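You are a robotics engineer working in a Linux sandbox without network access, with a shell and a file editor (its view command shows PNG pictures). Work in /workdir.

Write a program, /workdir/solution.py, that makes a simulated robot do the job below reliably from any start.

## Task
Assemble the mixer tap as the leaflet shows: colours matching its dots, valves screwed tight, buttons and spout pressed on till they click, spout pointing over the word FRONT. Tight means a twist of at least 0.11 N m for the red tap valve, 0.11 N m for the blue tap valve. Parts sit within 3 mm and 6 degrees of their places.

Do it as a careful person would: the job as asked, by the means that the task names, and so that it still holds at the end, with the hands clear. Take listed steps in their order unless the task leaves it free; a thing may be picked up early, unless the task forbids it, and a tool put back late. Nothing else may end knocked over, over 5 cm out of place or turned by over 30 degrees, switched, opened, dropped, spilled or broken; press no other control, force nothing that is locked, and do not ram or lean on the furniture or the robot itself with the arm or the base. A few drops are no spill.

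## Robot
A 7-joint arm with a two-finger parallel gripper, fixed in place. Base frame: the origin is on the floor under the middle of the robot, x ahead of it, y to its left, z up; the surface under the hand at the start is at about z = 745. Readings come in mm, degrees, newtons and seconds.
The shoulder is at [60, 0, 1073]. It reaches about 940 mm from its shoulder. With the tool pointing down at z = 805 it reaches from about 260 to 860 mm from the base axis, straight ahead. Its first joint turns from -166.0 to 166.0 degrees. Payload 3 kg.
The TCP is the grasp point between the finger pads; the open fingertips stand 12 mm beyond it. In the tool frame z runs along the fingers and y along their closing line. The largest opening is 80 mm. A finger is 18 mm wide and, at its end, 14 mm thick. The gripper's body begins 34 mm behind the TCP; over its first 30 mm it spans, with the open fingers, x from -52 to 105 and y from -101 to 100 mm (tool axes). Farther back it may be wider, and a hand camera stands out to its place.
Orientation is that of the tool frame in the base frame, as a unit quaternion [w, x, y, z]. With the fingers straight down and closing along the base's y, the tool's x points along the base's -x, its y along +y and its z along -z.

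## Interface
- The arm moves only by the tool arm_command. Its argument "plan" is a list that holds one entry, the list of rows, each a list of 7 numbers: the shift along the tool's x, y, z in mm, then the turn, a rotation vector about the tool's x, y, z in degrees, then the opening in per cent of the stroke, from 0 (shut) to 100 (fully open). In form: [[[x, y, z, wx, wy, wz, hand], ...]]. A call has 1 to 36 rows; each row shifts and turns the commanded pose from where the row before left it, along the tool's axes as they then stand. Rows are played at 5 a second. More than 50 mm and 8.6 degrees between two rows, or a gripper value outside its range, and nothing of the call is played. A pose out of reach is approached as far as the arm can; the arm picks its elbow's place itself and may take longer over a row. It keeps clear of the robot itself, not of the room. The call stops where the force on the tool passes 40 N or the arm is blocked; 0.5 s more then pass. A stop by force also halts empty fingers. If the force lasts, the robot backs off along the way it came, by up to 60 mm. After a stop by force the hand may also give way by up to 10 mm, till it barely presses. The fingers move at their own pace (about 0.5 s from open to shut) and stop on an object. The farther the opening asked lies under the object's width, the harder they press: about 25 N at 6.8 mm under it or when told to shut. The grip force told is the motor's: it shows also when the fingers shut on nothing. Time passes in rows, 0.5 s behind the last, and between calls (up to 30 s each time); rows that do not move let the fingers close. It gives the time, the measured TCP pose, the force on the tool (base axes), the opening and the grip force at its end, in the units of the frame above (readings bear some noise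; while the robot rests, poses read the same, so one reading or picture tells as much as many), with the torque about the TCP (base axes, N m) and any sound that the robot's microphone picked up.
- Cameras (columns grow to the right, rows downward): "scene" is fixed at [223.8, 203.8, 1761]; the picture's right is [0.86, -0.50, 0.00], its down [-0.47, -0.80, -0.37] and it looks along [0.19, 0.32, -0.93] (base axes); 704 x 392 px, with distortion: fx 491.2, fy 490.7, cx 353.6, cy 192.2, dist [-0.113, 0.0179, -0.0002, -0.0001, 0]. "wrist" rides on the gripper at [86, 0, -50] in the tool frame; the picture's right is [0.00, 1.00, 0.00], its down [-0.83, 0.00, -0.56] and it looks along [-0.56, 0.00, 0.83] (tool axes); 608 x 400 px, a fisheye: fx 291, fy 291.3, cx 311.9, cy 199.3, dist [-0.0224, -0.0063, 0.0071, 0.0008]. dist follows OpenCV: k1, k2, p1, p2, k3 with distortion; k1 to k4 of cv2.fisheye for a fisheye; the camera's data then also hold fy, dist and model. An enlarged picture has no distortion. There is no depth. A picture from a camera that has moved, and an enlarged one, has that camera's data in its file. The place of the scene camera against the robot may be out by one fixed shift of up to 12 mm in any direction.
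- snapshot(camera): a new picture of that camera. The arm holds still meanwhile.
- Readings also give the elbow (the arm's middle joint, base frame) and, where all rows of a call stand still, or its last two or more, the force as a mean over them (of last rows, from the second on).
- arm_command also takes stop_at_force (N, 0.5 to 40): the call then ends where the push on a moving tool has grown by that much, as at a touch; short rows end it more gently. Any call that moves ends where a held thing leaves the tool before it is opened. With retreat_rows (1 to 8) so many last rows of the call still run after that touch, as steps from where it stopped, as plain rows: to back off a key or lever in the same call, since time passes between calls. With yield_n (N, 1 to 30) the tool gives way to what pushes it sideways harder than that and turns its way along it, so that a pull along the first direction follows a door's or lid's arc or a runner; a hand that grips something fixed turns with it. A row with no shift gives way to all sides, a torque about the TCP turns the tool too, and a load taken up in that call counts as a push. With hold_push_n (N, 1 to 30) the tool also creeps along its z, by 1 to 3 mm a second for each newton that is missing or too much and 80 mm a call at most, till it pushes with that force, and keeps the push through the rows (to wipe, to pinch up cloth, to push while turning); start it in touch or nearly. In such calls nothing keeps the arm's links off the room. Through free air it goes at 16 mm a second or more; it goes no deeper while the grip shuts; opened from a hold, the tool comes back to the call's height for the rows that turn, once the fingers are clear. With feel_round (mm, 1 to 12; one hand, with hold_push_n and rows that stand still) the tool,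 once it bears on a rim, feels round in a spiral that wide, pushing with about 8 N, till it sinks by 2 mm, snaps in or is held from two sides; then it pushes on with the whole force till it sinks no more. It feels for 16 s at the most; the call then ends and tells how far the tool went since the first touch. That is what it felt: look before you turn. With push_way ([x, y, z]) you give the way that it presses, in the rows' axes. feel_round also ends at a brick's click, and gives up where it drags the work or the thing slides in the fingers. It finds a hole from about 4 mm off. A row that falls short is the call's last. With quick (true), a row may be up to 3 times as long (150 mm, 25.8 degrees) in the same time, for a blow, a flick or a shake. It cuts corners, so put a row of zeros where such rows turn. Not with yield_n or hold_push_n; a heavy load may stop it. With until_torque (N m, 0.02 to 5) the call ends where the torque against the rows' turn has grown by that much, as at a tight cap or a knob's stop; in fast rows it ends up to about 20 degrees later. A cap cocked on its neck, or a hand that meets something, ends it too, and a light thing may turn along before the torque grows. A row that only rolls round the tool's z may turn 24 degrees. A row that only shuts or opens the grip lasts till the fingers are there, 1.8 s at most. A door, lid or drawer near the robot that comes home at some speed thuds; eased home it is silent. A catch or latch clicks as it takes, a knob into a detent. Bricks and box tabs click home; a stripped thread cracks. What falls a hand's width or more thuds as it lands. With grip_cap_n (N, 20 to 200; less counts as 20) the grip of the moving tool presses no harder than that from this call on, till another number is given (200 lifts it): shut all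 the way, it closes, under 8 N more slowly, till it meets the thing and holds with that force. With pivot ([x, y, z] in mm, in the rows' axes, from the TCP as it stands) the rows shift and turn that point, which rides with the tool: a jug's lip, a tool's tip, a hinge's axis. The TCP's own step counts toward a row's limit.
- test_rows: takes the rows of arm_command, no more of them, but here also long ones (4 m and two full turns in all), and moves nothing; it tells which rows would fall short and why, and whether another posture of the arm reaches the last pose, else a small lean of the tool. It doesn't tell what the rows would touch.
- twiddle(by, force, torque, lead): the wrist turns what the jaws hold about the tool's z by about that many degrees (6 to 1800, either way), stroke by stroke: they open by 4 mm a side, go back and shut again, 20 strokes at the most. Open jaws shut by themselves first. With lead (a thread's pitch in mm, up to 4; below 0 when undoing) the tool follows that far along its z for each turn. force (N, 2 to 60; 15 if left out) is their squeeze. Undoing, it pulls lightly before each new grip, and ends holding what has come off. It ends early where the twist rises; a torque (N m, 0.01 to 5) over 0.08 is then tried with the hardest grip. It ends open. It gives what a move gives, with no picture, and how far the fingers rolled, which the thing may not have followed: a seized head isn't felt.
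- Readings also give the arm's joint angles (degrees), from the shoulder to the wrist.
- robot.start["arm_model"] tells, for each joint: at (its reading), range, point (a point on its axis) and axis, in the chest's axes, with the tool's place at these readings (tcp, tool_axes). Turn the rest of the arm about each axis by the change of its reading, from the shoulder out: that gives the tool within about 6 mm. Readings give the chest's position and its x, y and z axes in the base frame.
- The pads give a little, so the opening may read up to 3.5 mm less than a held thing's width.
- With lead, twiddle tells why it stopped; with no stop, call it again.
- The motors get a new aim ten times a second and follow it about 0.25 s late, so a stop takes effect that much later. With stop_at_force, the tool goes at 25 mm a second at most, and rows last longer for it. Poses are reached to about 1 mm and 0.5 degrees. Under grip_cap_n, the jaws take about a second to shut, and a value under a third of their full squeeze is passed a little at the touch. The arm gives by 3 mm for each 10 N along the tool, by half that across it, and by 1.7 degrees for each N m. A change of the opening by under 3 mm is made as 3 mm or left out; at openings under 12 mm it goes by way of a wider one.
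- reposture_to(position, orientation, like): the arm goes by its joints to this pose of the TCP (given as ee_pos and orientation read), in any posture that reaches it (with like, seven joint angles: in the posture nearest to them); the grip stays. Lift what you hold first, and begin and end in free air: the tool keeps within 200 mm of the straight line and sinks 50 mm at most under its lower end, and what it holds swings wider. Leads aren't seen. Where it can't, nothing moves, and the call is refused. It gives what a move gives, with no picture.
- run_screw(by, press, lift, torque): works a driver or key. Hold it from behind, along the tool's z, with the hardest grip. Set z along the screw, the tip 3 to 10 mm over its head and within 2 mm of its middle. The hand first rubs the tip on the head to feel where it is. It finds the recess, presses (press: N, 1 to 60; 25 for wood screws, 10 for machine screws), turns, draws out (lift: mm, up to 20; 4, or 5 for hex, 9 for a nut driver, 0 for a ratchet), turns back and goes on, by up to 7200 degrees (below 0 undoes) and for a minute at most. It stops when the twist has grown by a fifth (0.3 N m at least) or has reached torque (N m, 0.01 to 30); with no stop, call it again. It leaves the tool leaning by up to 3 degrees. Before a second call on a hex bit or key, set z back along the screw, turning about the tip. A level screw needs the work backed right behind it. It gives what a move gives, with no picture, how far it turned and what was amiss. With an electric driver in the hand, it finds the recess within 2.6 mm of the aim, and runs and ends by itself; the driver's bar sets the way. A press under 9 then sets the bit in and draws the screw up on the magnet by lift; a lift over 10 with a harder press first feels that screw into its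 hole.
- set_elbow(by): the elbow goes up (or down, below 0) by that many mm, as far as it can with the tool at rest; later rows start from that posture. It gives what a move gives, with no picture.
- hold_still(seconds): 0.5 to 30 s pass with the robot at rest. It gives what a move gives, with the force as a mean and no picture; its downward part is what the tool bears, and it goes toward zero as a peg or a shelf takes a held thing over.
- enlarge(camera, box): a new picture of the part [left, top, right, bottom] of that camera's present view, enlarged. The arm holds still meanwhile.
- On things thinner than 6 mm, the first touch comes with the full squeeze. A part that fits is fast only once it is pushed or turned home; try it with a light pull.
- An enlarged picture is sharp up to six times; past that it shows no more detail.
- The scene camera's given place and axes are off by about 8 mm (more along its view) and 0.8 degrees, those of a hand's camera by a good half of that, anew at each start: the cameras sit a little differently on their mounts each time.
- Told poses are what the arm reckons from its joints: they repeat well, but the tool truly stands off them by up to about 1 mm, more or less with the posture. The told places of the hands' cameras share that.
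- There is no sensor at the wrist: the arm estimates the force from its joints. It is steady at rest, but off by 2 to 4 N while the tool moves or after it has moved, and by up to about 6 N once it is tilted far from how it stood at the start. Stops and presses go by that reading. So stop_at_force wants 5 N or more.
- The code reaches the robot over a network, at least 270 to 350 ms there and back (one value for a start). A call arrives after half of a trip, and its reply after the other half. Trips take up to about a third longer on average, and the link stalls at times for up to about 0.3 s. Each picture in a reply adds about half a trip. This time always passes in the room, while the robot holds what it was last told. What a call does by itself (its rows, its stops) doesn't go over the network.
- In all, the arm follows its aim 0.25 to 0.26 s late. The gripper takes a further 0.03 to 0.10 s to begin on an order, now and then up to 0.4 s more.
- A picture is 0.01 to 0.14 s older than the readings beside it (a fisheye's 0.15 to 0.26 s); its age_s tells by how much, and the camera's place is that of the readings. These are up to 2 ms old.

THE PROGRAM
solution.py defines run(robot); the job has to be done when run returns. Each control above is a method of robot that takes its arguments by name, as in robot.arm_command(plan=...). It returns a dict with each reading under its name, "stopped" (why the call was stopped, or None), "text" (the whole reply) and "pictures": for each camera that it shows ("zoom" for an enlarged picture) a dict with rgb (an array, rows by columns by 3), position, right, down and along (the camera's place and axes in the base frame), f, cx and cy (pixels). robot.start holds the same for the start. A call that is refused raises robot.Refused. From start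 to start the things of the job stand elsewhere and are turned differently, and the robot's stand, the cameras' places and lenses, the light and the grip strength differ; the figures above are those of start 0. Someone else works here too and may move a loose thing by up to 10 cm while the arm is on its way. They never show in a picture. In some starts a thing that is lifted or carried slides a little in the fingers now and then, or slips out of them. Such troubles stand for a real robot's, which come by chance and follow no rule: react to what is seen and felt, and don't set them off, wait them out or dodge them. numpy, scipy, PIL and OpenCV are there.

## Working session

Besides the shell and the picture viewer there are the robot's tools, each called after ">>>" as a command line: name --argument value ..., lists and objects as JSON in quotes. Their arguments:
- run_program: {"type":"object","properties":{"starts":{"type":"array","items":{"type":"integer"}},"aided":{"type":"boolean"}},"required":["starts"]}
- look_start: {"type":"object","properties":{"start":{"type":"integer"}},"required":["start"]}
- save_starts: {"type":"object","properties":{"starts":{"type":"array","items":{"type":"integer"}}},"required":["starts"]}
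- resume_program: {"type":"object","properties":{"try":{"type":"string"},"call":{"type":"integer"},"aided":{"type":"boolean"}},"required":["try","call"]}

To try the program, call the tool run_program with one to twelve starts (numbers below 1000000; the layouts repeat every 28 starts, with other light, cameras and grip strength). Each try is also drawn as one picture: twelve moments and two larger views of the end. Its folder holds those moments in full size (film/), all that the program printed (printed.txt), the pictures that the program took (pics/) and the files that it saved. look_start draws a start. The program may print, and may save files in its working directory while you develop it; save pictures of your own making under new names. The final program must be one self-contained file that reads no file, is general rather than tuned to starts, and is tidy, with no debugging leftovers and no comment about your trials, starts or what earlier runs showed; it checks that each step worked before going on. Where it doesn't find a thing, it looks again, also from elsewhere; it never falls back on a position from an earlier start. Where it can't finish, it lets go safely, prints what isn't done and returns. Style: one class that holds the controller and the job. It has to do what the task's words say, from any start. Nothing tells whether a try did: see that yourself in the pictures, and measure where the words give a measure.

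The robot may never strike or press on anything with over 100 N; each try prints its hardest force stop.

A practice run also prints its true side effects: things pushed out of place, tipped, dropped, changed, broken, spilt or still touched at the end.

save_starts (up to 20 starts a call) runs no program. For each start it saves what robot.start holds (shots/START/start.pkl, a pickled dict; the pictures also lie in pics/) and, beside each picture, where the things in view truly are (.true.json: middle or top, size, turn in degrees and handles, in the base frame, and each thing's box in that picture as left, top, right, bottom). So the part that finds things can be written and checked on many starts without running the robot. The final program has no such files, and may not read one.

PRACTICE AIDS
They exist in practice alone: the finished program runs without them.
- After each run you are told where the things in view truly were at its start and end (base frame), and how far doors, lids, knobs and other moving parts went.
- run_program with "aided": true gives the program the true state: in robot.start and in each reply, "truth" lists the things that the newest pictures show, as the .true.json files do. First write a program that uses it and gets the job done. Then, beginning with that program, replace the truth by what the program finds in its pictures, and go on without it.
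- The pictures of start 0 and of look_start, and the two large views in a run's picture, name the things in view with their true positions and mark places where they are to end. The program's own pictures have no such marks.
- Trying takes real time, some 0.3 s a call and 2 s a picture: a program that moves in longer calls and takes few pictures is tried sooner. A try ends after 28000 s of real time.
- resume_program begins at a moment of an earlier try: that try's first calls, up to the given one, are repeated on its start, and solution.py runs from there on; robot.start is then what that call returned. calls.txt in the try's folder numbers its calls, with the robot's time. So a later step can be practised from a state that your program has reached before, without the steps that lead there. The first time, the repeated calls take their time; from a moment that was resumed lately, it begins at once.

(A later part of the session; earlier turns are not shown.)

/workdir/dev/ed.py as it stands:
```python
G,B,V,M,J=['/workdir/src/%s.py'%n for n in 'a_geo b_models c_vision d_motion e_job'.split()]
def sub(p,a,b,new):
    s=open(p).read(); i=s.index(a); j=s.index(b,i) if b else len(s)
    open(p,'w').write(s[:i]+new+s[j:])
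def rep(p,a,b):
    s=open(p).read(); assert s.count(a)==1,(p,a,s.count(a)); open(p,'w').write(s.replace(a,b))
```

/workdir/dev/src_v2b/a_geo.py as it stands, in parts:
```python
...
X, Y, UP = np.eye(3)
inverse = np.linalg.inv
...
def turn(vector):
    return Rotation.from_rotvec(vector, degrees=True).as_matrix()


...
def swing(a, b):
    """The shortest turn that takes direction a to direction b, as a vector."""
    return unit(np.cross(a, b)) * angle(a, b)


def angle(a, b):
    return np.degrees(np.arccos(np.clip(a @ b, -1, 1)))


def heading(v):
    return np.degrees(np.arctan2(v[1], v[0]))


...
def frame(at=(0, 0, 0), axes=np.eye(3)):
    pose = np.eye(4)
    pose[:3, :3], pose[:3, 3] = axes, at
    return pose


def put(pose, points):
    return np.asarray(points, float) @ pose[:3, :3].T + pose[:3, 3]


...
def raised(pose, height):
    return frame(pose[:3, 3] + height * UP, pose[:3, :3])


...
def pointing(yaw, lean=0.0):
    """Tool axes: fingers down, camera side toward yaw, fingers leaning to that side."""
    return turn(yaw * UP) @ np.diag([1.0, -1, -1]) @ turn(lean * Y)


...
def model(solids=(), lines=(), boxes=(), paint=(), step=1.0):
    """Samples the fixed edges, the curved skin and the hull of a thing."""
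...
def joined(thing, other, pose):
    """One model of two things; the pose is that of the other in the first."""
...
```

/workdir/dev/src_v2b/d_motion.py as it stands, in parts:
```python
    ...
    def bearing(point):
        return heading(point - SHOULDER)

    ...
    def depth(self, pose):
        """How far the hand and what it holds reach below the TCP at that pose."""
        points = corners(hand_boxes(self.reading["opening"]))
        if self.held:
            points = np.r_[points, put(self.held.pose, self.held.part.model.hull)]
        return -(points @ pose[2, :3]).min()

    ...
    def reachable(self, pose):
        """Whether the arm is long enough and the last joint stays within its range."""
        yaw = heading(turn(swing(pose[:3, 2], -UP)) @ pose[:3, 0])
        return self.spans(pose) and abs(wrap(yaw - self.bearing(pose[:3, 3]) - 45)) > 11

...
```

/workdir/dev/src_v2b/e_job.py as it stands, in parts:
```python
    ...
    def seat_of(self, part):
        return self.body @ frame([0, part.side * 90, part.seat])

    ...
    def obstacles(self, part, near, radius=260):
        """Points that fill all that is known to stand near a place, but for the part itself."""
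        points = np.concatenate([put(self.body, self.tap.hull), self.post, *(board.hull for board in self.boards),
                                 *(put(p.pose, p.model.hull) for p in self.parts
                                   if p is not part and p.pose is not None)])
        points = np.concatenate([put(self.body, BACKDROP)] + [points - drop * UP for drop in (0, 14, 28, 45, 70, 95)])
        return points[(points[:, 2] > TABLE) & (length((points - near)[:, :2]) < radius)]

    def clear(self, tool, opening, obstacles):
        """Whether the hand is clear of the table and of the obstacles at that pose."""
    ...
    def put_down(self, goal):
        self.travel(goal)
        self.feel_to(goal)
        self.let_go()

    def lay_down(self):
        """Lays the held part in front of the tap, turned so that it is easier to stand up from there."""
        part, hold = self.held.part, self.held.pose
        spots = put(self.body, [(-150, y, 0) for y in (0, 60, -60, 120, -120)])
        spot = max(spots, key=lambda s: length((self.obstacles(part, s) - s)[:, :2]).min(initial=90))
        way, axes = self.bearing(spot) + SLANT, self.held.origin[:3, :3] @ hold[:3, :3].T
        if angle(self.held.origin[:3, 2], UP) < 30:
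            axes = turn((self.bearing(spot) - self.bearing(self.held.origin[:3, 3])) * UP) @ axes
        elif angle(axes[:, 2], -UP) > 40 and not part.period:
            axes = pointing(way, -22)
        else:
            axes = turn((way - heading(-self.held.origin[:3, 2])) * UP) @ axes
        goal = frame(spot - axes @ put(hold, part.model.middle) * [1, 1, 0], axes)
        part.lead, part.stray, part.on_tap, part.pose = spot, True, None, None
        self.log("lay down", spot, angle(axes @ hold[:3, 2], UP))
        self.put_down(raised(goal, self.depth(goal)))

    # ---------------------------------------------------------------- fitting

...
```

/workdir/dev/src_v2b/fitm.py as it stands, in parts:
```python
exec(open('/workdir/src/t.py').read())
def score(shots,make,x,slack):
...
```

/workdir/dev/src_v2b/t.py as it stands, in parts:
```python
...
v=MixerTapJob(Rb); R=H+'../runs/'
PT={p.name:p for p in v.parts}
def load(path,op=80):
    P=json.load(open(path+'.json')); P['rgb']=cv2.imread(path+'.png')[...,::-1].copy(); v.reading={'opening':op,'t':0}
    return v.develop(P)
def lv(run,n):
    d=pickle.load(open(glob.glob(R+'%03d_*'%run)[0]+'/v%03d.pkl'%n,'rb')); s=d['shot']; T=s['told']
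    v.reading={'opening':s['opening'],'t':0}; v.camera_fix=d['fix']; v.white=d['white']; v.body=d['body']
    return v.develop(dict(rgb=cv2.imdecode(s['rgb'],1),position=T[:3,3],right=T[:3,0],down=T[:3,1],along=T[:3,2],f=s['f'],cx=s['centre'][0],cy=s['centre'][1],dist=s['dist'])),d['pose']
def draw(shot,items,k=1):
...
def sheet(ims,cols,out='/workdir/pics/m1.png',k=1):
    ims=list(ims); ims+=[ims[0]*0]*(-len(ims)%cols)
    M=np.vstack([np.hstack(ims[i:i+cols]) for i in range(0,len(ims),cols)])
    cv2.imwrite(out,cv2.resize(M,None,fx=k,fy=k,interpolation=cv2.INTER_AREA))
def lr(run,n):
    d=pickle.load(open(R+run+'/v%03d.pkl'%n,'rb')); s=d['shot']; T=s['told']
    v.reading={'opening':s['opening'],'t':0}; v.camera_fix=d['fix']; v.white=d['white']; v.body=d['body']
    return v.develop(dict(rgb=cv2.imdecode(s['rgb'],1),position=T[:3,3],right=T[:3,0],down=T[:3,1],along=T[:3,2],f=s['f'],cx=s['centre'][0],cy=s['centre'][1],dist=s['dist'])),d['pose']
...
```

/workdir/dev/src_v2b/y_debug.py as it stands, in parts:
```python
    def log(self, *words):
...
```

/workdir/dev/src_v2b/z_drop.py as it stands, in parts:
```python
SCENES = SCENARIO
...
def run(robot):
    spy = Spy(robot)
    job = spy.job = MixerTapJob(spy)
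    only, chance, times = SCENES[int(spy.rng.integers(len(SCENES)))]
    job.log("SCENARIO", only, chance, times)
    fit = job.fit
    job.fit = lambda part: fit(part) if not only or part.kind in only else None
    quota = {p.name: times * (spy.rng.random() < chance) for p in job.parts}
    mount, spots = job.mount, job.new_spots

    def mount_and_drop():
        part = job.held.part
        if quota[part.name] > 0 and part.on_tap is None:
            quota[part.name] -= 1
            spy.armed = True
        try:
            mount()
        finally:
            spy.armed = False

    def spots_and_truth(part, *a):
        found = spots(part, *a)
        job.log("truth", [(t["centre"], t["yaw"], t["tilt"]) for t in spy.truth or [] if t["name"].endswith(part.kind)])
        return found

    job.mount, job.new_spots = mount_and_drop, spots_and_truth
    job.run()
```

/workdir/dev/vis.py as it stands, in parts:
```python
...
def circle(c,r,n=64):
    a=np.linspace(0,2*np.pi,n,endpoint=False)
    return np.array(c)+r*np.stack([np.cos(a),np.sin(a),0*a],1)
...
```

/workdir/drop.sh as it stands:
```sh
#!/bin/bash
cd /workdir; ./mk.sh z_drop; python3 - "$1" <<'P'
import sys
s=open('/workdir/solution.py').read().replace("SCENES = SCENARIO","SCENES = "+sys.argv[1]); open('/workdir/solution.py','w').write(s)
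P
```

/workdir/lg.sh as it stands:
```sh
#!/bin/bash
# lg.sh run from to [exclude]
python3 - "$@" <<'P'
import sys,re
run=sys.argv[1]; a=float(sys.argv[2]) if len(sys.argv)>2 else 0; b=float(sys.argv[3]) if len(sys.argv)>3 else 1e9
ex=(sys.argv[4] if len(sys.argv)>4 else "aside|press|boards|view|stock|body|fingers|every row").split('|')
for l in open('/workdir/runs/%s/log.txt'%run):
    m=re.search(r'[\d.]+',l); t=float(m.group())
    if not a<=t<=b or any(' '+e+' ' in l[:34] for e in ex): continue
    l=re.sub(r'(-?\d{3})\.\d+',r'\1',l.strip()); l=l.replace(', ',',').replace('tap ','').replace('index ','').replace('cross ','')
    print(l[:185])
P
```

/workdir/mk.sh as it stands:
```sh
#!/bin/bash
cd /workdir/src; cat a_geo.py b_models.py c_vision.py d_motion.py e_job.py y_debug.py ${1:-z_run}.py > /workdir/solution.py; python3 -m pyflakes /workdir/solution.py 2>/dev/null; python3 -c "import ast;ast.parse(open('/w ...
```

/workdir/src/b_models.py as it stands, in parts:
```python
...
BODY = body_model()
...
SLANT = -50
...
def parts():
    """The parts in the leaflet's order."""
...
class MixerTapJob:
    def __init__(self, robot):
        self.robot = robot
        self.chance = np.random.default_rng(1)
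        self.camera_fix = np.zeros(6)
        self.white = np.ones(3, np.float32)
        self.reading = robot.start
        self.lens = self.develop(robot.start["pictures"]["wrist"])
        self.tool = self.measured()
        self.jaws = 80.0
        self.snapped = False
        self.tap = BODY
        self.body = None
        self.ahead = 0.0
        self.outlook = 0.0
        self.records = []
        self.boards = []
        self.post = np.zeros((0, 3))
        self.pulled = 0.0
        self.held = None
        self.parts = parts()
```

```bash
cd /workdir && cat > /tmp/a.py <<'P'
exec(open('/workdir/src/t.py').read())
ims=[]
for s,body in ((7,(537,403,45)),(3,(573,438,45)),(15,(715,-145,0)),(8,(467,474,45))):
    try: S=pickle.load(open(f'/workdir/shots/{s}/start.pkl','rb'))
    except Exception as e: print(e); continue
    P=S['pictures']['scene']; im=np.ascontiguousarray(P['rgb'][...,::-1]).astype(np.uint8)
    A=np.array([P[k] for k in ('right','down','along')])
    Bd=frame([body[0],body[1],745],turn(body[2]*UP))
    for x,c in ((-200,(0,255,0)),(-280,(0,255,255)),(-360,(0,0,255))):
        pts=put(Bd,[(x,y,0) for y in range(-400,401,20)])
        q=(pts-P['position'])@A.T
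        px=cv2.projectPoints(q,np.zeros(3),np.zeros(3),np.array([[P['f'],0,P['cx']],[0,P['f'],P['cy']],[0,0,1.]]),np.array(P['dist'],float))[0][:,0]
        for p in px: cv2.circle(im,tuple(int(a) for a in p),2,c,-1)
    ims.append(im)
sheet(ims,2)
# clearance of a leaning spout mount on the full tap
for body in ((537,403,45),(715,-145,0),(467,474,45),(573,438,45)):
    v.body=frame([body[0],body[1],745],turn(body[2]*UP)); v.ahead=body[2]; v.tap=BODY
    for p in v.parts[:-1]: v.tap=joined(v.tap,p.model,frame([0,p.side*90,p.seat]))
    part=PT['spout']
    for run,n in (("025_start7",55),("025_start3",21)):
        B0=v.body; shot,pose=lr(run,n); v.body=B0
        hold=inverse(shot.hand)@pose
        v.held=Record(part=part,pose=hold,width=21)
        axes=pointing(0); axes=turn(swing(axes@hold[:3,2],UP))@axes
        seat=v.seat_of(part)[:3,3]; ob=v.obstacles(part,seat); ok=[]
        for yaw in range(60,301,10):
            a=turn((v.ahead+yaw)*UP)@axes; t=frame(seat-a@hold[:3,3],a)
            sp=t@hold
            ok.append('%d:%s%s'%(yaw,'C' if v.clear(raised(t,1),37,ob) else '-','R' if v.reachable(t) else '-'))
        print(body,n,' '.join(ok))
P
python3 /tmp/a.py
```

```text
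(537, 403, 45) 55 60:CR 70:-R 80:-R 90:-R 100:-R 110:-R 120:CR 130:CR 140:CR 150:CR 160:CR 170:CR 180:CR 190:CR 200:CR 210:CR 220:CR 230:CR 240:CR 250:-R 260:-R 270:-R 280:-R 290:-R 300:CR
(537, 403, 45) 21 60:CR 70:-R 80:-R 90:-R 100:-R 110:-R 120:CR 130:CR 140:CR 150:CR 160:CR 170:CR 180:CR 190:CR 200:CR 210:CR 220:CR 230:CR 240:CR 250:-R 260:-R 270:-R 280:-R 290:-R 300:CR
(715, -145, 0) 55 60:CR 70:-R 80:-R 90:-R 100:-R 110:-R 120:CR 130:CR 140:CR 150:CR 160:CR 170:CR 180:CR 190:CR 200:CR 210:CR 220:CR 230:CR 240:CR 250:-R 260:-R 270:-R 280:-R 290:-R 300:CR
(715, -145, 0) 21 60:CR 70:-R 80:-R 90:-R 100:-R 110:-R 120:CR 130:CR 140:CR 150:CR 160:CR 170:CR 180:CR 190:CR 200:CR 210:CR 220:CR 230:CR 240:CR 250:-R 260:-R 270:-R 280:-R 290:-R 300:CR
(467, 474, 45) 55 60:C- 70:-R 80:-R 90:-R 100:-R 110:-R 120:CR 130:CR 140:CR 150:CR 160:CR 170:CR 180:CR 190:CR 200:CR 210:CR 220:CR 230:CR 240:CR 250:-R 260:-R 270:-R 280:-R 290:-R 300:CR
(467, 474, 45) 21 60:C- 70:-R 80:-R 90:-R 100:-R 110:-R 120:CR 130:CR 140:CR 150:CR 160:CR 170:CR 180:CR 190:CR 200:CR 210:CR 220:CR 230:CR 240:CR 250:-R 260:-R 270:-R 280:-R 290:-R 300:CR
(573, 438, 45) 55 60:CR 70:-R 80:-R 90:-R 100:-R 110:-R 120:CR 130:CR 140:CR 150:CR 160:CR 170:CR 180:CR 190:CR 200:CR 210:CR 220:CR 230:CR 240:CR 250:-R 260:-R 270:-R 280:-R 290:-R 300:CR
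(573, 438, 45) 21 60:CR 70:-R 80:-R 90:-R 100:-R 110:-R 120:CR 130:CR 140:CR 150:CR 160:CR 170:CR 180:CR 190:CR 200:CR 210:CR 220:CR 230:CR 240:CR 250:-R 260:-R 270:-R 280:-R 290:-R 300:CR
```

View /workdir/pics/m1.png

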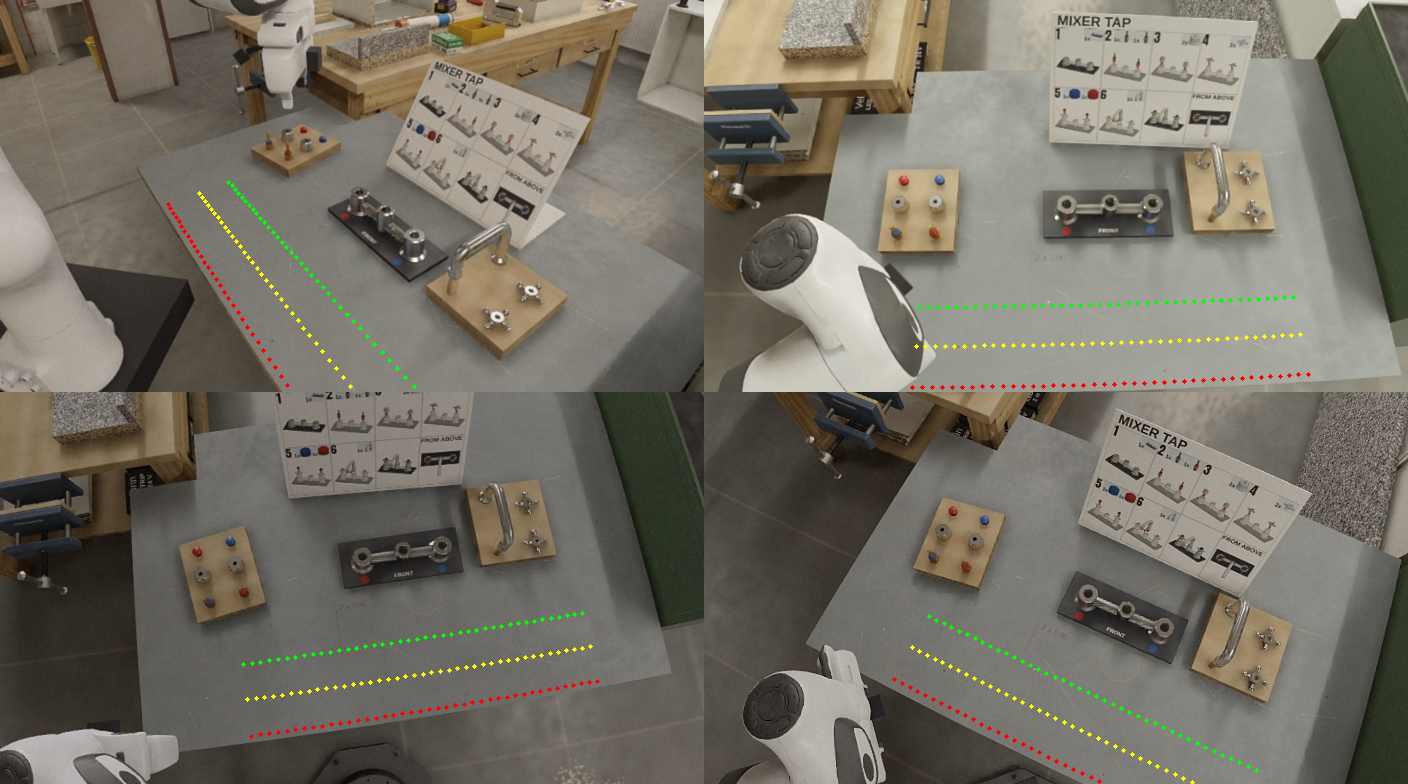

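```bash
cd /workdir && cat > /tmp/e.py <<'P'
exec(open('/workdir/dev/ed.py').read())
sub(J,'    def lay_down(self):','    # ---------------------------------------------------------------- fitting','''    def lay_pose(self, spot):
        """The tool pose that lays the held part on the spot, turned so that it is easier to stand up."""
        part, hold, origin = self.held.part, self.held.pose, self.held.origin
        way, axes = self.bearing(spot) + SLANT, origin[:3, :3] @ hold[:3, :3].T
        if angle(origin[:3, 2], UP) < 30:
            axes = turn((self.bearing(spot) - self.bearing(origin[:3, 3])) * UP) @ axes
        elif angle(axes[:, 2], -UP) > 40 and not part.period:
            axes = pointing(way, -22)
        else:
            axes = turn((way - heading(-origin[:3, 2])) * UP) @ axes
        goal = frame(spot - axes @ put(hold, part.model.middle) * [1, 1, 0], axes)
        return raised(goal, self.depth(goal))

    def lay_down(self):
        """Lays the held part on free table in front of the tap."""
        part, hold = self.held.part, self.held.pose

        def room(goal):
            hull = put(goal @ hold, part.model.hull)
            return min(60, cKDTree(self.obstacles(part, hull[0], 500)[:, :2]).query(hull[:, :2])[0].min())

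        spots = put(self.body, [(x, y, 0) for x in (-150, -195) for y in (0, 60, -60, 120, -120)])
        goal = max(map(self.lay_pose, spots), key=room)
        part.lead, part.stray, part.on_tap, part.pose = put(goal @ hold, part.model.middle), True, None, None
        self.log("lay down", part.lead, angle((goal @ hold)[:3, 2], UP), room(goal))
        self.put_down(goal)

''')
Z='/workdir/src/z_drop.py'
rep(Z,'only, chance, times = SCENES','only, chance, times, kinds = SCENES')
rep(Z,'job.log("SCENARIO", only, chance, times)','job.log("SCENARIO", only, chance, times, kinds)')
rep(Z,'times * (spy.rng.random() < chance) for','times * (spy.rng.random() < chance) * (not kinds or p.kind in kinds) for')
P
python3 /tmp/e.py && ./drop.sh '[(None,1,1,("shroud","handle","button"))]' && python3 dev/lint.py
```

```text
unknown self. set()
unused methods set()
unused attrs set()
undefined set()
unused top set()
long lines [1422, 1426, 1437, 1457, 1458]
```

>>> run_program --starts '[13,14,16,17]' --aided true

```text
start 13: the program ran to its end; ended at 769 s after 188 calls; force stops 0; side effects: none; picture: runs/026_start13/film.png
truly, at the start (base frame, mm): tap shroud middle [342.0, 636.0, 784.0], turned -44.0 degrees; cross handle middle [814.0, 122.0, 781.0], turned -49.0 degrees; tap shroud middle [285.0, 692.0, 784.0], turned -44.0 degrees; cross handle middle [886.0, 185.0, 781.0], turned -49.0 degrees; red tap valve middle [297.0, 590.0, 788.0], turned -44.0 degrees; red index button middle [327.0, 735.0, 778.0], turned -44.0 degrees; blue tap valve middle [240.0, 646.0, 788.0], turned -44.0 degrees; blue index button middle [384.0, 679.0, 778.0], turned -44.0 degrees; tap spout middle [796.0, 233.0, 819.0], turned -49.0 degrees; tap body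 middle [573.0, 368.0, 780.0], turned -45.0 degrees
truly, at the end (base frame, mm): tap shroud middle [510.0, 431.0, 820.0], turned -65.0 degrees; cross handle middle [814.0, 122.0, 781.0], turned -49.0 degrees; tap shroud middle [711.0, 464.0, 762.0], turned -127.0 degrees; cross handle middle [886.0, 185.0, 781.0], turned -49.0 degrees; red tap valve middle [509.0, 431.0, 824.0], turned -7.0 degrees; red index button middle [327.0, 735.0, 778.0], turned -44.0 degrees; blue tap valve middle [636.0, 304.0, 824.0], turned -6.0 degrees; blue index button middle [384.0, 679.0, 778.0], turned -44.0 degrees; tap spout middle [796.0, 233.0, 819.0], turned -49.0 degrees; tap body middle [573.0, 368.0, 780.0], turned -45.0 degrees; mixer tap leaflet middle [704.0, 611.0, 878.0], turned -38.0 degrees; spout holder middle [830.0, 196.0, 781.0], turned -49.0 degrees
truly, parts that move: vice handle turns from 0 (shut) to 4900 (open) degrees: 0 at the start, 0 to 0 on the way, 0 at the end; vice jaw slides from -2 (shut) to 55 (open) mm: -2 at the start, -2 to -2 on the way, -2 at the end
Trying again: the red side's shroud slipped out of the fingers.
Trying again: the blue side's shroud slipped out of the fingers.
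Trying again: the hand can't get at the blue side's shroud.
Trying again: the hand can't get at the blue side's shroud.
Trying again: the hand can't get at the blue side's shroud.
Trying again: the hand can't get at the blue side's shroud.
Trying again: the hand can't get at the blue side's shroud.
Trying again: the hand can't get at the blue side's shroud.
Trying again: the hand can't get at the blue side's shroud.
Trying again: the hand can't get at the blue side's shroud.
Trying again: the hand can't get at the blue side's shroud.
Trying again: the hand can't get at the blue side's shroud.
Trying again: the hand can't get at the blue side's shroud.
Trying again: the hand can't get at the blue side's shroud.
Trying again: the hand can't get at the blue side's shroud.
Giving up: the blue side's shroud could not be fitted.
Not done: blue side's shroud, red side's handle, blue side's handle, red button, blue button, spout.

start 14: the program ran to its end; ended at 1427 s after 365 calls; force stops 0; side effects: none; picture: runs/026_start14/film.png
truly, at the start (base frame, mm): tap shroud middle [366.0, 585.0, 784.0], turned -44.0 degrees; cross handle middle [820.0, 99.0, 781.0], turned -45.0 degrees; tap shroud middle [308.0, 640.0, 784.0], turned -44.0 degrees; cross handle middle [887.0, 166.0, 781.0], turned -45.0 degrees; red tap valve middle [321.0, 538.0, 788.0], turned -44.0 degrees; red index button middle [350.0, 683.0, 778.0], turned -44.0 degrees; blue tap valve middle [263.0, 593.0, 788.0], turned -44.0 degrees; blue index button middle [407.0, 628.0, 778.0], turned -44.0 degrees; tap spout middle [795.0, 208.0, 819.0], turned -45.0 degrees; tap body middle [608.0, 332.0, 780.0], turned -45.0 degrees
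truly, at the end (base frame, mm): tap shroud middle [671.0, 268.0, 820.0], turned -60.0 degrees; cross handle middle [533.0, 340.0, 765.0], turned 75.0 degrees; tap shroud middle [114.0, 540.0, 762.0], turned -56.0 degrees; cross handle middle [887.0, 166.0, 781.0], turned -45.0 degrees; red tap valve middle [545.0, 396.0, 824.0], turned 15.0 degrees; red index button middle [350.0, 683.0, 778.0], turned -44.0 degrees; blue tap valve middle [672.0, 268.0, 824.0], turned -178.0 degrees; blue index button middle [407.0, 628.0, 778.0], turned -44.0 degrees; tap spout middle [795.0, 208.0, 819.0], turned -45.0 degrees; tap body middle [608.0, 332.0, 780.0], turned -45.0 degrees; spout holder middle [831.0, 173.0, 781.0], turned -45.0 degrees; mixer tap leaflet middle [830.0, 497.0, 878.0], turned -40.0 degrees
truly, parts that move: vice handle turns from 0 (shut) to 4900 (open) degrees: 0 at the start, 0 to 0 on the way, 0 at the end; vice jaw slides from -2 (shut) to 55 (open) mm: -2 at the start, -2 to -2 on the way, -2 at the end
Trying again: the blue valve slipped out of the fingers.
Trying again: the red side's shroud slipped out of the fingers.
Trying again: the blue side's shroud is not where it was seen.
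Trying again: the blue side's shroud slipped out of the fingers.
Trying again: the blue side's shroud is not where it was seen.
Trying again: the blue side's shroud is not where it was seen.
Trying again: the red side's handle slipped out of the fingers.
Trying again: the hand can't get at the red side's handle.
Trying again: the hand can't get at the red side's handle.
Trying again: the hand can't get at the red side's handle.
Trying again: the hand can't get at the red side's handle.
Trying again: the hand can't get at the red side's handle.
Trying again: the hand can't get at the red side's handle.
Trying again: the hand can't get at the red side's handle.
Trying again: the hand can't get at the red side's handle.
Trying again: the hand can't get at the red side's handle.
Trying again: the hand can't get at the red side's handle.
Trying again: the hand can't get at the red side's handle.
Trying again: the hand can't get at the red side's handle.
Trying again: the hand can't get at the red side's handle.
Giving up: the red side's handle could not be fitted.
Not done: red side's handle, blue side's handle, red button, blue button, spout.

start 16: the program ran to its end; ended at 939 s after 222 calls; force stops 0; side effects: none; picture: runs/026_start16/film.png
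truly, at the start (base frame, mm): tap shroud middle [328.0, 646.0, 784.0], turned -44.0 degrees; cross handle middle [785.0, 134.0, 781.0], turned -45.0 degrees; tap shroud middle [271.0, 702.0, 784.0], turned -44.0 degrees; cross handle middle [852.0, 202.0, 781.0], turned -45.0 degrees; red tap valve middle [282.0, 599.0, 788.0], turned -44.0 degrees; red index button middle [312.0, 745.0, 778.0], turned -44.0 degrees; blue tap valve middle [225.0, 655.0, 788.0], turned -44.0 degrees; blue index button middle [370.0, 689.0, 778.0], turned -44.0 degrees; tap spout middle [759.0, 243.0, 819.0], turned -45.0 degrees; tap body middle [573.0, 368.0, 780.0], turned -45.0 degrees; spout holder middle [795.0, 209.0, 781.0], turned -45.0 degrees
truly, at the end (base frame, mm): tap shroud middle [636.0, 304.0, 820.0], turned -64.0 degrees; cross handle middle [553.0, 487.0, 757.0], turned 165.0 degrees; tap shroud middle [509.0, 432.0, 820.0], turned -73.0 degrees; cross handle middle [852.0, 202.0, 781.0], turned -45.0 degrees; red tap valve middle [509.0, 431.0, 824.0], turned 15.0 degrees; red index button middle [312.0, 745.0, 778.0], turned -44.0 degrees; blue tap valve middle [636.0, 304.0, 824.0], turned 14.0 degrees; blue index button middle [370.0, 689.0, 778.0], turned -44.0 degrees; tap spout middle [759.0, 243.0, 819.0], turned -45.0 degrees; tap body middle [573.0, 368.0, 780.0], turned -45.0 degrees; mixer tap leaflet middle [680.0, 614.0, 878.0], turned -43.0 degrees; spout holder middle [795.0, 209.0, 781.0], turned -45.0 degrees
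truly, parts that move: vice handle turns from 0 (shut) to 4900 (open) degrees: 0 at the start, 0 to 0 on the way, 0 at the end; vice jaw slides from -2 (shut) to 55 (open) mm: -2 at the start, -2 to -2 on the way, -2 at the end
Trying again: the red side's shroud slipped out of the fingers.
Trying again: the blue side's shroud slipped out of the fingers.
Trying again: the red side's handle slipped out of the fingers.
Trying again: the hand can't get at the red side's handle.
Trying again: the hand can't get at the red side's handle.
Trying again: the hand can't get at the red side's handle.
Trying again: the hand can't get at the red side's handle.
Trying again: the hand can't get at the red side's handle.
Trying again: the hand can't get at the red side's handle.
Trying again: the hand can't get at the red side's handle.
Trying again: the hand can't get at the red side's handle.
Trying again: the hand can't get at the red side's handle.
Trying again: the hand can't get at the red side's handle.
Trying again: the hand can't get at the red side's handle.
Trying again: the hand can't get at the red side's handle.
Trying again: the hand can't get at the red side's handle.
Giving up: the red side's handle could not be fitted.
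Not done: red side's handle, blue side's handle, red button, blue button, spout.

start 17: the program ran to its end; ended at 843 s after 201 calls; force stops 0; side effects: none; picture: runs/026_start17/film.png
truly, at the start (base frame, mm): tap shroud middle [311.0, 669.0, 784.0], turned -47.0 degrees; cross handle middle [750.0, 170.0, 781.0], turned -45.0 degrees; tap shroud middle [256.0, 728.0, 784.0], turned -47.0 degrees; cross handle middle [817.0, 237.0, 781.0], turned -45.0 degrees; red tap valve middle [264.0, 625.0, 788.0], turned -47.0 degrees; red index button middle [300.0, 769.0, 778.0], turned -47.0 degrees; blue tap valve middle [209.0, 684.0, 788.0], turned -47.0 degrees; blue index button middle [355.0, 710.0, 778.0], turned -47.0 degrees; tap spout middle [724.0, 278.0, 819.0], turned -45.0 degrees; tap body middle [537.0, 403.0, 780.0], turned -45.0 degrees; spout holder middle [760.0, 244.0, 781.0], turned -45.0 degrees
truly, at the end (base frame, mm): tap shroud middle [473.0, 466.0, 820.0], turned -73.0 degrees; cross handle middle [750.0, 170.0, 781.0], turned -45.0 degrees; tap shroud middle [694.0, 475.0, 762.0], turned 50.0 degrees; cross handle middle [817.0, 237.0, 781.0], turned -45.0 degrees; red tap valve middle [474.0, 466.0, 824.0], turned 15.0 degrees; red index button middle [300.0, 769.0, 778.0], turned -47.0 degrees; blue tap valve middle [601.0, 339.0, 824.0], turned 14.0 degrees; blue index button middle [355.0, 710.0, 778.0], turned -47.0 degrees; tap spout middle [724.0, 278.0, 819.0], turned -45.0 degrees; mixer tap leaflet middle [759.0, 568.0, 878.0], turned -48.0 degrees; tap body middle [537.0, 403.0, 780.0], turned -45.0 degrees; spout holder middle [760.0, 244.0, 781.0], turned -45.0 degrees
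truly, parts that move: vice handle turns from 0 (shut) to 4900 (open) degrees: 0 at the start, 0 to 0 on the way, 0 at the end; vice jaw slides from -2 (shut) to 55 (open) mm: -2 at the start, -2 to -2 on the way, -2 at the end
Trying again: the red side's shroud slipped out of the fingers.
Trying again: the blue side's shroud slipped out of the fingers.
Trying again: the hand can't get at the blue side's shroud.
Trying again: the hand can't get at the blue side's shroud.
Trying again: the hand can't get at the blue side's shroud.
Trying again: the hand can't get at the blue side's shroud.
Trying again: the hand can't get at the blue side's shroud.
Trying again: the hand can't get at the blue side's shroud.
Trying again: the hand can't get at the blue side's shroud.
Trying again: the hand can't get at the blue side's shroud.
Trying again: the hand can't get at the blue side's shroud.
Trying again: the hand can't get at the blue side's shroud.
Trying again: the hand can't get at the blue side's shroud.
Trying again: the hand can't get at the blue side's shroud.
Trying again: the hand can't get at the blue side's shroud.
Giving up: the blue side's shroud could not be fitted.
Not done: blue side's shroud, red side's handle, blue side's handle, red button, blue button, spout.
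```

```bash
cd /workdir; grep -h -B3 "slipped" runs/01[89]*/log.txt runs/02[0-3]*/log.txt 2>/dev/null | grep -E "left the tool|slipped|thud" | cut -c1-190 | sed 's/the commanded pose is now the measured one//' | head -50; grep -l "left the tool" runs/*/log.txt | tr '\n' ' '
```

```text
       !! 550.5 arm_command stopped in row 5: the held thing left the tool;  [742.7, 229.4, 916.1] [1.7, 0.8, -0.2] 0.0
 550.5 TROUBLE the red side's shroud slipped out of the fingers
       !! 736.4 arm_command stopped in row 6: the held thing left the tool;  [714.5, -235.3, 873.4] [0.9, 0.4, -0.7] 0.0
 736.4 TROUBLE the blue side's handle slipped out of the fingers
       !! 375.1 arm_command heard: thud [372.4, 549.5, 928.0] [0.3, 0.7, 2.4] 0.0
       !! 375.1 arm_command stopped in row 13: the held thing left the tool;  [372.4, 549.5, 928.0] [0.3, 0.7, 2.4] 0.0
 375.1 TROUBLE the red side's shroud slipped out of the fingers
       !! 417.0 arm_command stopped in row 4: the held thing left the tool;  [309.2, 592.2, 885.9] [0.6, -0.5, 1.7] 0.0
 417.0 TROUBLE the red side's shroud slipped out of the fingers
       !! 782.9 arm_command heard: thud [662.2, 326.9, 918.0] [0.4, 0.0, 3.1] 0.0
       !! 782.9 arm_command stopped in row 14: the held thing left the tool;  [662.2, 326.9, 918.0] [0.4, 0.0, 3.1] 0.0
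 782.9 TROUBLE the blue side's handle slipped out of the fingers
       !! 391.9 arm_command stopped in row 6: the held thing left the tool;  [215.8, 786.5, 822.4] [-0.3, -0.4, 0.7] 0.0
 391.9 TROUBLE the blue side's shroud slipped out of the fingers
runs/021_start15/log.txt runs/023_start15/log.txt runs/023_start4/log.txt runs/023_start5/log.txt runs/024_start9/log.txt runs/025_start15/log.txt runs/026_start14/log.txt 
```

```bash
cd /workdir && ./lg.sh 026_start14 300 1080 "aside|press|boards|view|stock|body|fingers|every row|scan|around|test|target|lower|held|both" | cut -c1-150
```

```text
314 near [-0.05,0.49,-1.45] 0.42 v032 <blue valve [501,226,755] y130 t98>
320 width 21.2 lean 49.0 yaw -66.82
361 seat [0.0,0.03,6.06] [0.11,0.2,48.02] 0.52 v035 <blue valve [672,268,830] y-177 t0> v036 <blue valve [672,268,830] y-177 t0>
368 near [-0.09,0.11,0.14] 0.51 v037 <blue valve [672,268,830] y-177 t0>
374 width 18.4 lean 0.0 yaw -71.98
!! 447 twiddle stopped: the twist at the wrist rose to the torque asked for [671,268,827] [-1.1,-0.1,-1.3] 29.5
447 twiddle the twist at the wrist rose to the torque asked for [671,268,827] 1076
459 seat [-0.08,0.25,-0.14] [-0.02,0.1,46.97] 0.56 v039 <blue valve [672,268,824] y-178 t0> v040 <blue valve [672,268,824] y-178 t0>
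459 DONE blue valve 206 MB
485 near [0.3,0.24,0.0] 0.57 v045 <shroud [366,585,784] y-44.0 t0>
491 width 32.2 lean 0.0 yaw 17.47
493 DROP red side's shroud 2 18 [365,583,901]
496 TROUBLE the red side's shroud slipped out of the fingers
509 near [0.51,0.26,0.0] 0.57 v049 <shroud [366,586,784] y-44.0 t0>
515 width 32.2 lean 0.0 yaw 17.55
543 seat [0.28,-0.33,-0.09] [-0.32,-0.59,-62.49] 0.56 v053 <red valve [544,396,824] y15.0 t0> v054 <red valve [544,396,824] y15.0 t0>
543 DONE red side's shroud 206 MB
568 near [-0.49,-3.08,0.0] 0.16 v059 <valve holder [333,609,758] y-44.0 t0>
568 TROUBLE the blue side's shroud is not where it was seen
583 stray [268,586,775] [0.38,0.31,-0.87] 0.18 True False v061 <shroud [307,578,784] y-48.0 t0>
583 stray [272,588,777] [0.16,0.57,-0.8] 0.12 True False v062 <shroud [307,578,784] y-48.0 t0>
583 stray [302,660,808] [-0.71,0.67,0.22] 0.09 False False v063 <red button [350,683,778] y-44.0 t0>
583 stray [290,642,758] [-0.66,0.72,0.23] 0.08 False False v064 <valve holder [333,609,758] y-44.0 t0>
592 changes [[32.09,[293,583]],[16.03,[293,693]],[7.33,[680,286]]]
592 truth [[[545,396,820],-61.0,0],[[307,578,784],-48.0,0]]
612 stray [306,577,771] [-0.01,-0.0,1.0] 0.41 True False v067 <shroud [307,578,784] y-48.0 t0>
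621 near [0.16,0.14,0.15] 0.52 v068 <shroud [307,578,784] y-48.0 t0>
628 width 32.9 lean 0.0 yaw 21.92
631 DROP blue side's shroud 16 25 [534,384,928]
637 TROUBLE the blue side's shroud slipped out of the fingers
646 changes [[9.31,[645,350]],[17.07,[290,648]],[14.47,[294,695]]]
646 truth [[[545,396,820],-61.0,0],[[114,540,762],-56.0,93]]
669 stray [606,332,812] [0.04,-0.05,-1.0] 0.57 True True v071 <body [608,332,780] y-45.0 t0>
669 stray [606,331,808] [-0.15,0.34,0.93] 0.33 True False v072 <body [608,332,780] y-45.0 t0>
679 near [-3.22,-1.48,3.17] 0.19 v073 <body [608,332,780] y-45.0 t0>
679 TROUBLE the blue side's shroud is not where it was seen
697 stray [600,291,835] [0.7,0.7,-0.1] 0.3 False False v075 <body [608,332,780] y-45.0 t0>
697 stray [607,329,799] [0.06,0.13,0.99] 0.3 True True v076 <body [608,332,780] y-45.0 t0>
697 stray [606,331,808] [-0.2,0.44,0.88] 0.26 True False v077 <body [608,332,780] y-45.0 t0>
697 stray [561,317,821] [0.58,0.74,-0.33] 0.17 False False v078 <body [608,332,780] y-45.0 t0>
697 stray [610,309,818] [-0.71,-0.7,0.09] 0.13 True False v079 <body [608,332,780] y-45.0 t0>
697 stray [587,349,841] [-0.71,-0.67,0.24] 0.12 False False v080 <body [608,332,780] y-45.0 t0>
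708 changes [[8.75,[643,348]],[16.72,[288,650]],[14.51,[294,695]]]
708 truth [[[545,396,820],-61.0,0],[[114,540,762],-56.0,93]]
729 stray [606,332,812] [0.01,-0.06,-1.0] 0.56 True True v083 <body [608,332,780] y-45.0 t0>
729 stray [604,335,801] [0.07,-0.17,0.98] 0.36 True True v084 <body [608,332,780] y-45.0 t0>
729 stray [607,328,797] [0.08,0.17,0.98] 0.32 True True v085 <body [608,332,780] y-45.0 t0>
729 stray [602,337,840] [0.43,-0.53,-0.74] 0.28 True False v086 <body [608,332,780] y-45.0 t0>
729 stray [602,337,838] [0.44,-0.56,-0.7] 0.27 True True v087 <body [608,332,780] y-45.0 t0>
729 stray [602,332,851] [0.55,-0.6,-0.57] 0.15 False False v088 <body [608,332,780] y-45.0 t0>
748 stray [246,634,779] [0.79,-0.61,-0.11] 0.11 True False v090 <valve holder [333,609,758] y-44.0 t0>
748 stray [277,666,766] [-0.71,0.64,0.28] 0.1 True False v091 <red button [350,683,778] y-44.0 t0>
761 stray [273,706,775] [0.72,-0.69,0.07] 0.19 False False v093 <red button [350,683,778] y-44.0 t0>
761 stray [283,683,804] [-0.7,0.7,-0.12] 0.16 False False v094 <red button [350,683,778] y-44.0 t0>
761 stray [279,706,787] [0.72,-0.69,0.07] 0.15 False False v095 <red button [350,683,778] y-44.0 t0>
761 stray [334,682,766] [-0.71,0.7,-0.05] 0.14 True False v096 <red button [350,683,778] y-44.0 t0>
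761 stray [296,644,764] [-0.71,0.7,-0.1] 0.14 True False v097 <valve holder [333,609,758] y-44.0 t0>
798 changes [[10.33,[645,350]],[2.34,[547,411]],[17.72,[288,650]],[6.87,[462,57.56]],[14.5,[294,695]],[1.92,[406,170]],[1.76,[819,153]],[2.2,[864,139]
798 truth [[[545,396,820],-61.0,0],[[114,540,762],-56.0,93]]
820 stray [606,331,811] [-0.09,0.06,-0.99] 0.58 True True v107 <body [608,332,780] y-45.0 t0>
820 stray [603,335,802] [0.09,-0.15,0.98] 0.35 True True v108 <body [608,332,780] y-45.0 t0>
820 stray [606,329,797] [0.11,0.14,0.98] 0.33 True True v109 <body [608,332,780] y-45.0 t0>
820 stray [606,331,808] [-0.14,0.31,0.94] 0.32 True False v110 <body [608,332,780] y-45.0 t0>
831 near [-3.26,-1.41,2.89] 0.18 v111 <body [608,332,780] y-45.0 t0>
831 TROUBLE the blue side's shroud is not where it was seen
847 stray [557,326,810] [0.72,0.7,0.02] 0.27 True False v113 <body [608,332,780] y-45.0 t0>
847 stray [570,326,813] [0.07,-0.37,-0.92] 0.21 True False v114 <body [608,332,780] y-45.0 t0>
847 stray [609,310,818] [-0.71,-0.7,0.1] 0.17 True False v115 <body [608,332,780] y-45.0 t0>
847 stray [578,335,822] [-0.65,-0.71,0.27] 0.14 False False v116 <body [608,332,780] y-45.0 t0>
847 stray [601,291,832] [0.71,0.71,-0.06] 0.13 True False v117 <body [608,332,780] y-45.0 t0>
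847 stray [563,332,805] [0.57,-0.34,0.75] 0.12 True False v118 <body [608,332,780] y-45.0 t0>
858 changes [[17.3,[288,650]],[14.04,[294,695]]]
858 truth [[[545,396,820],-61.0,0],[[114,540,762],-56.0,93]]
878 stray [245,632,754] [0.72,-0.7,0.02] 0.3 False False v121 <valve holder [333,609,758] y-44.0 t0>
878 stray [260,648,775] [0.72,-0.7,0.02] 0.28 True False v122 <valve holder [333,609,758] y-44.0 t0>
893 stray [274,706,776] [0.72,-0.69,0.09] 0.21 False False v124 <red button [350,683,778] y-44.0 t0>
893 stray [274,706,776] [0.72,-0.69,0.09] 0.2 False False v125 <red button [350,683,778] y-44.0 t0>
893 stray [341,687,780] [-0.38,-0.61,-0.7] 0.18 True False v126 <red button [350,683,778] y-44.0 t0>
893 stray [298,689,784] [-0.72,0.7,0.02] 0.17 True False v127 <red button [350,683,778] y-44.0 t0>
893 stray [331,682,760] [-0.76,0.65,0.06] 0.16 True False v128 <red button [350,683,778] y-44.0 t0>
928 changes [[3.83,[683,286]],[17.98,[288,650]],[5.77,[820,155]],[1.63,[544,413]],[14.02,[294,695]],[2.71,[457,63.21]],[1.74,[957,-166]]]
928 truth [[[545,396,820],-61.0,0],[[114,540,762],-56.0,93]]
948 stray [603,285,826] [0.72,0.7,-0.01] 0.23 False False v138 <body [608,332,780] y-45.0 t0>
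948 stray [612,276,827] [0.71,0.71,-0.01] 0.22 False False v139 <body [608,332,780] y-45.0 t0>
948 stray [658,280,876] [0.09,0.33,-0.94] 0.19 False False v140 <blue valve [672,268,824] y-178 t0>
948 stray [659,279,877] [0.01,0.29,-0.96] 0.19 False False v141 <blue valve [672,268,824] y-178 t0>
948 stray [671,262,823] [-0.18,0.72,0.68] 0.15 True False v142 <blue valve [672,268,824] y-178 t0>
948 stray [661,281,835] [0.42,-0.53,-0.74] 0.12 True True v143 <blue valve [672,268,824] y-178 t0>
965 stray [245,632,754] [0.72,-0.7,0.02] 0.3 False False v145 <valve holder [333,609,758] y-44.0 t0>
965 stray [264,583,774] [0.67,-0.17,-0.72] 0.15 True False v146 <valve holder [333,609,758] y-44.0 t0>
965 stray [268,659,776] [0.71,-0.69,-0.11] 0.13 True False v147 <valve holder [333,609,758] y-44.0 t0>
980 stray [822,122,764] [-0.06,-0.8,-0.6] 0.18 False False v149 <handle [820,99.0,781] y-45.0 t0>
980 stray [809,126,782] [0.75,-0.66,0.03] 0.18 True False v150 <handle [820,99.0,781] y-45.0 t0>
980 stray [823,101,768] [-0.16,0.79,-0.59] 0.16 False False v151 <handle [820,99.0,781] y-45.0 t0>
980 stray [818,137,783] [0.32,-0.94,0.12] 0.15 True False v152 <spout holder [831,173,781] y-45.0 t0>
980 stray [759,198,799] [0.67,-0.69,-0.28] 0.15 True False v153 <spout [795,208,819] y-45.0 t0>
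980 stray [786,187,798] [-0.69,0.7,0.21] 0.11 False False v154 <spout [795,208,819] y-45.0 t0>
996 stray [543,395,808] [-0.0,-0.01,1.0] 0.53 True False v156 <red valve [544,396,824] y15.0 t0>
1005 near [0.78,0.2,-0.39] 0.49 v157 <red valve [544,396,824] y15.0 t0>
1011 width 32.4 lean 0.0 yaw -5.68
1045 seat [-0.6,0.3,0.19] [-0.37,-0.11,-142] 0.52 v165 <shroud [671,268,820] y-60.0 t0> v166 <shroud [671,268,820] y-60.0 t0>
1045 DONE blue side's shroud 206 MB
```

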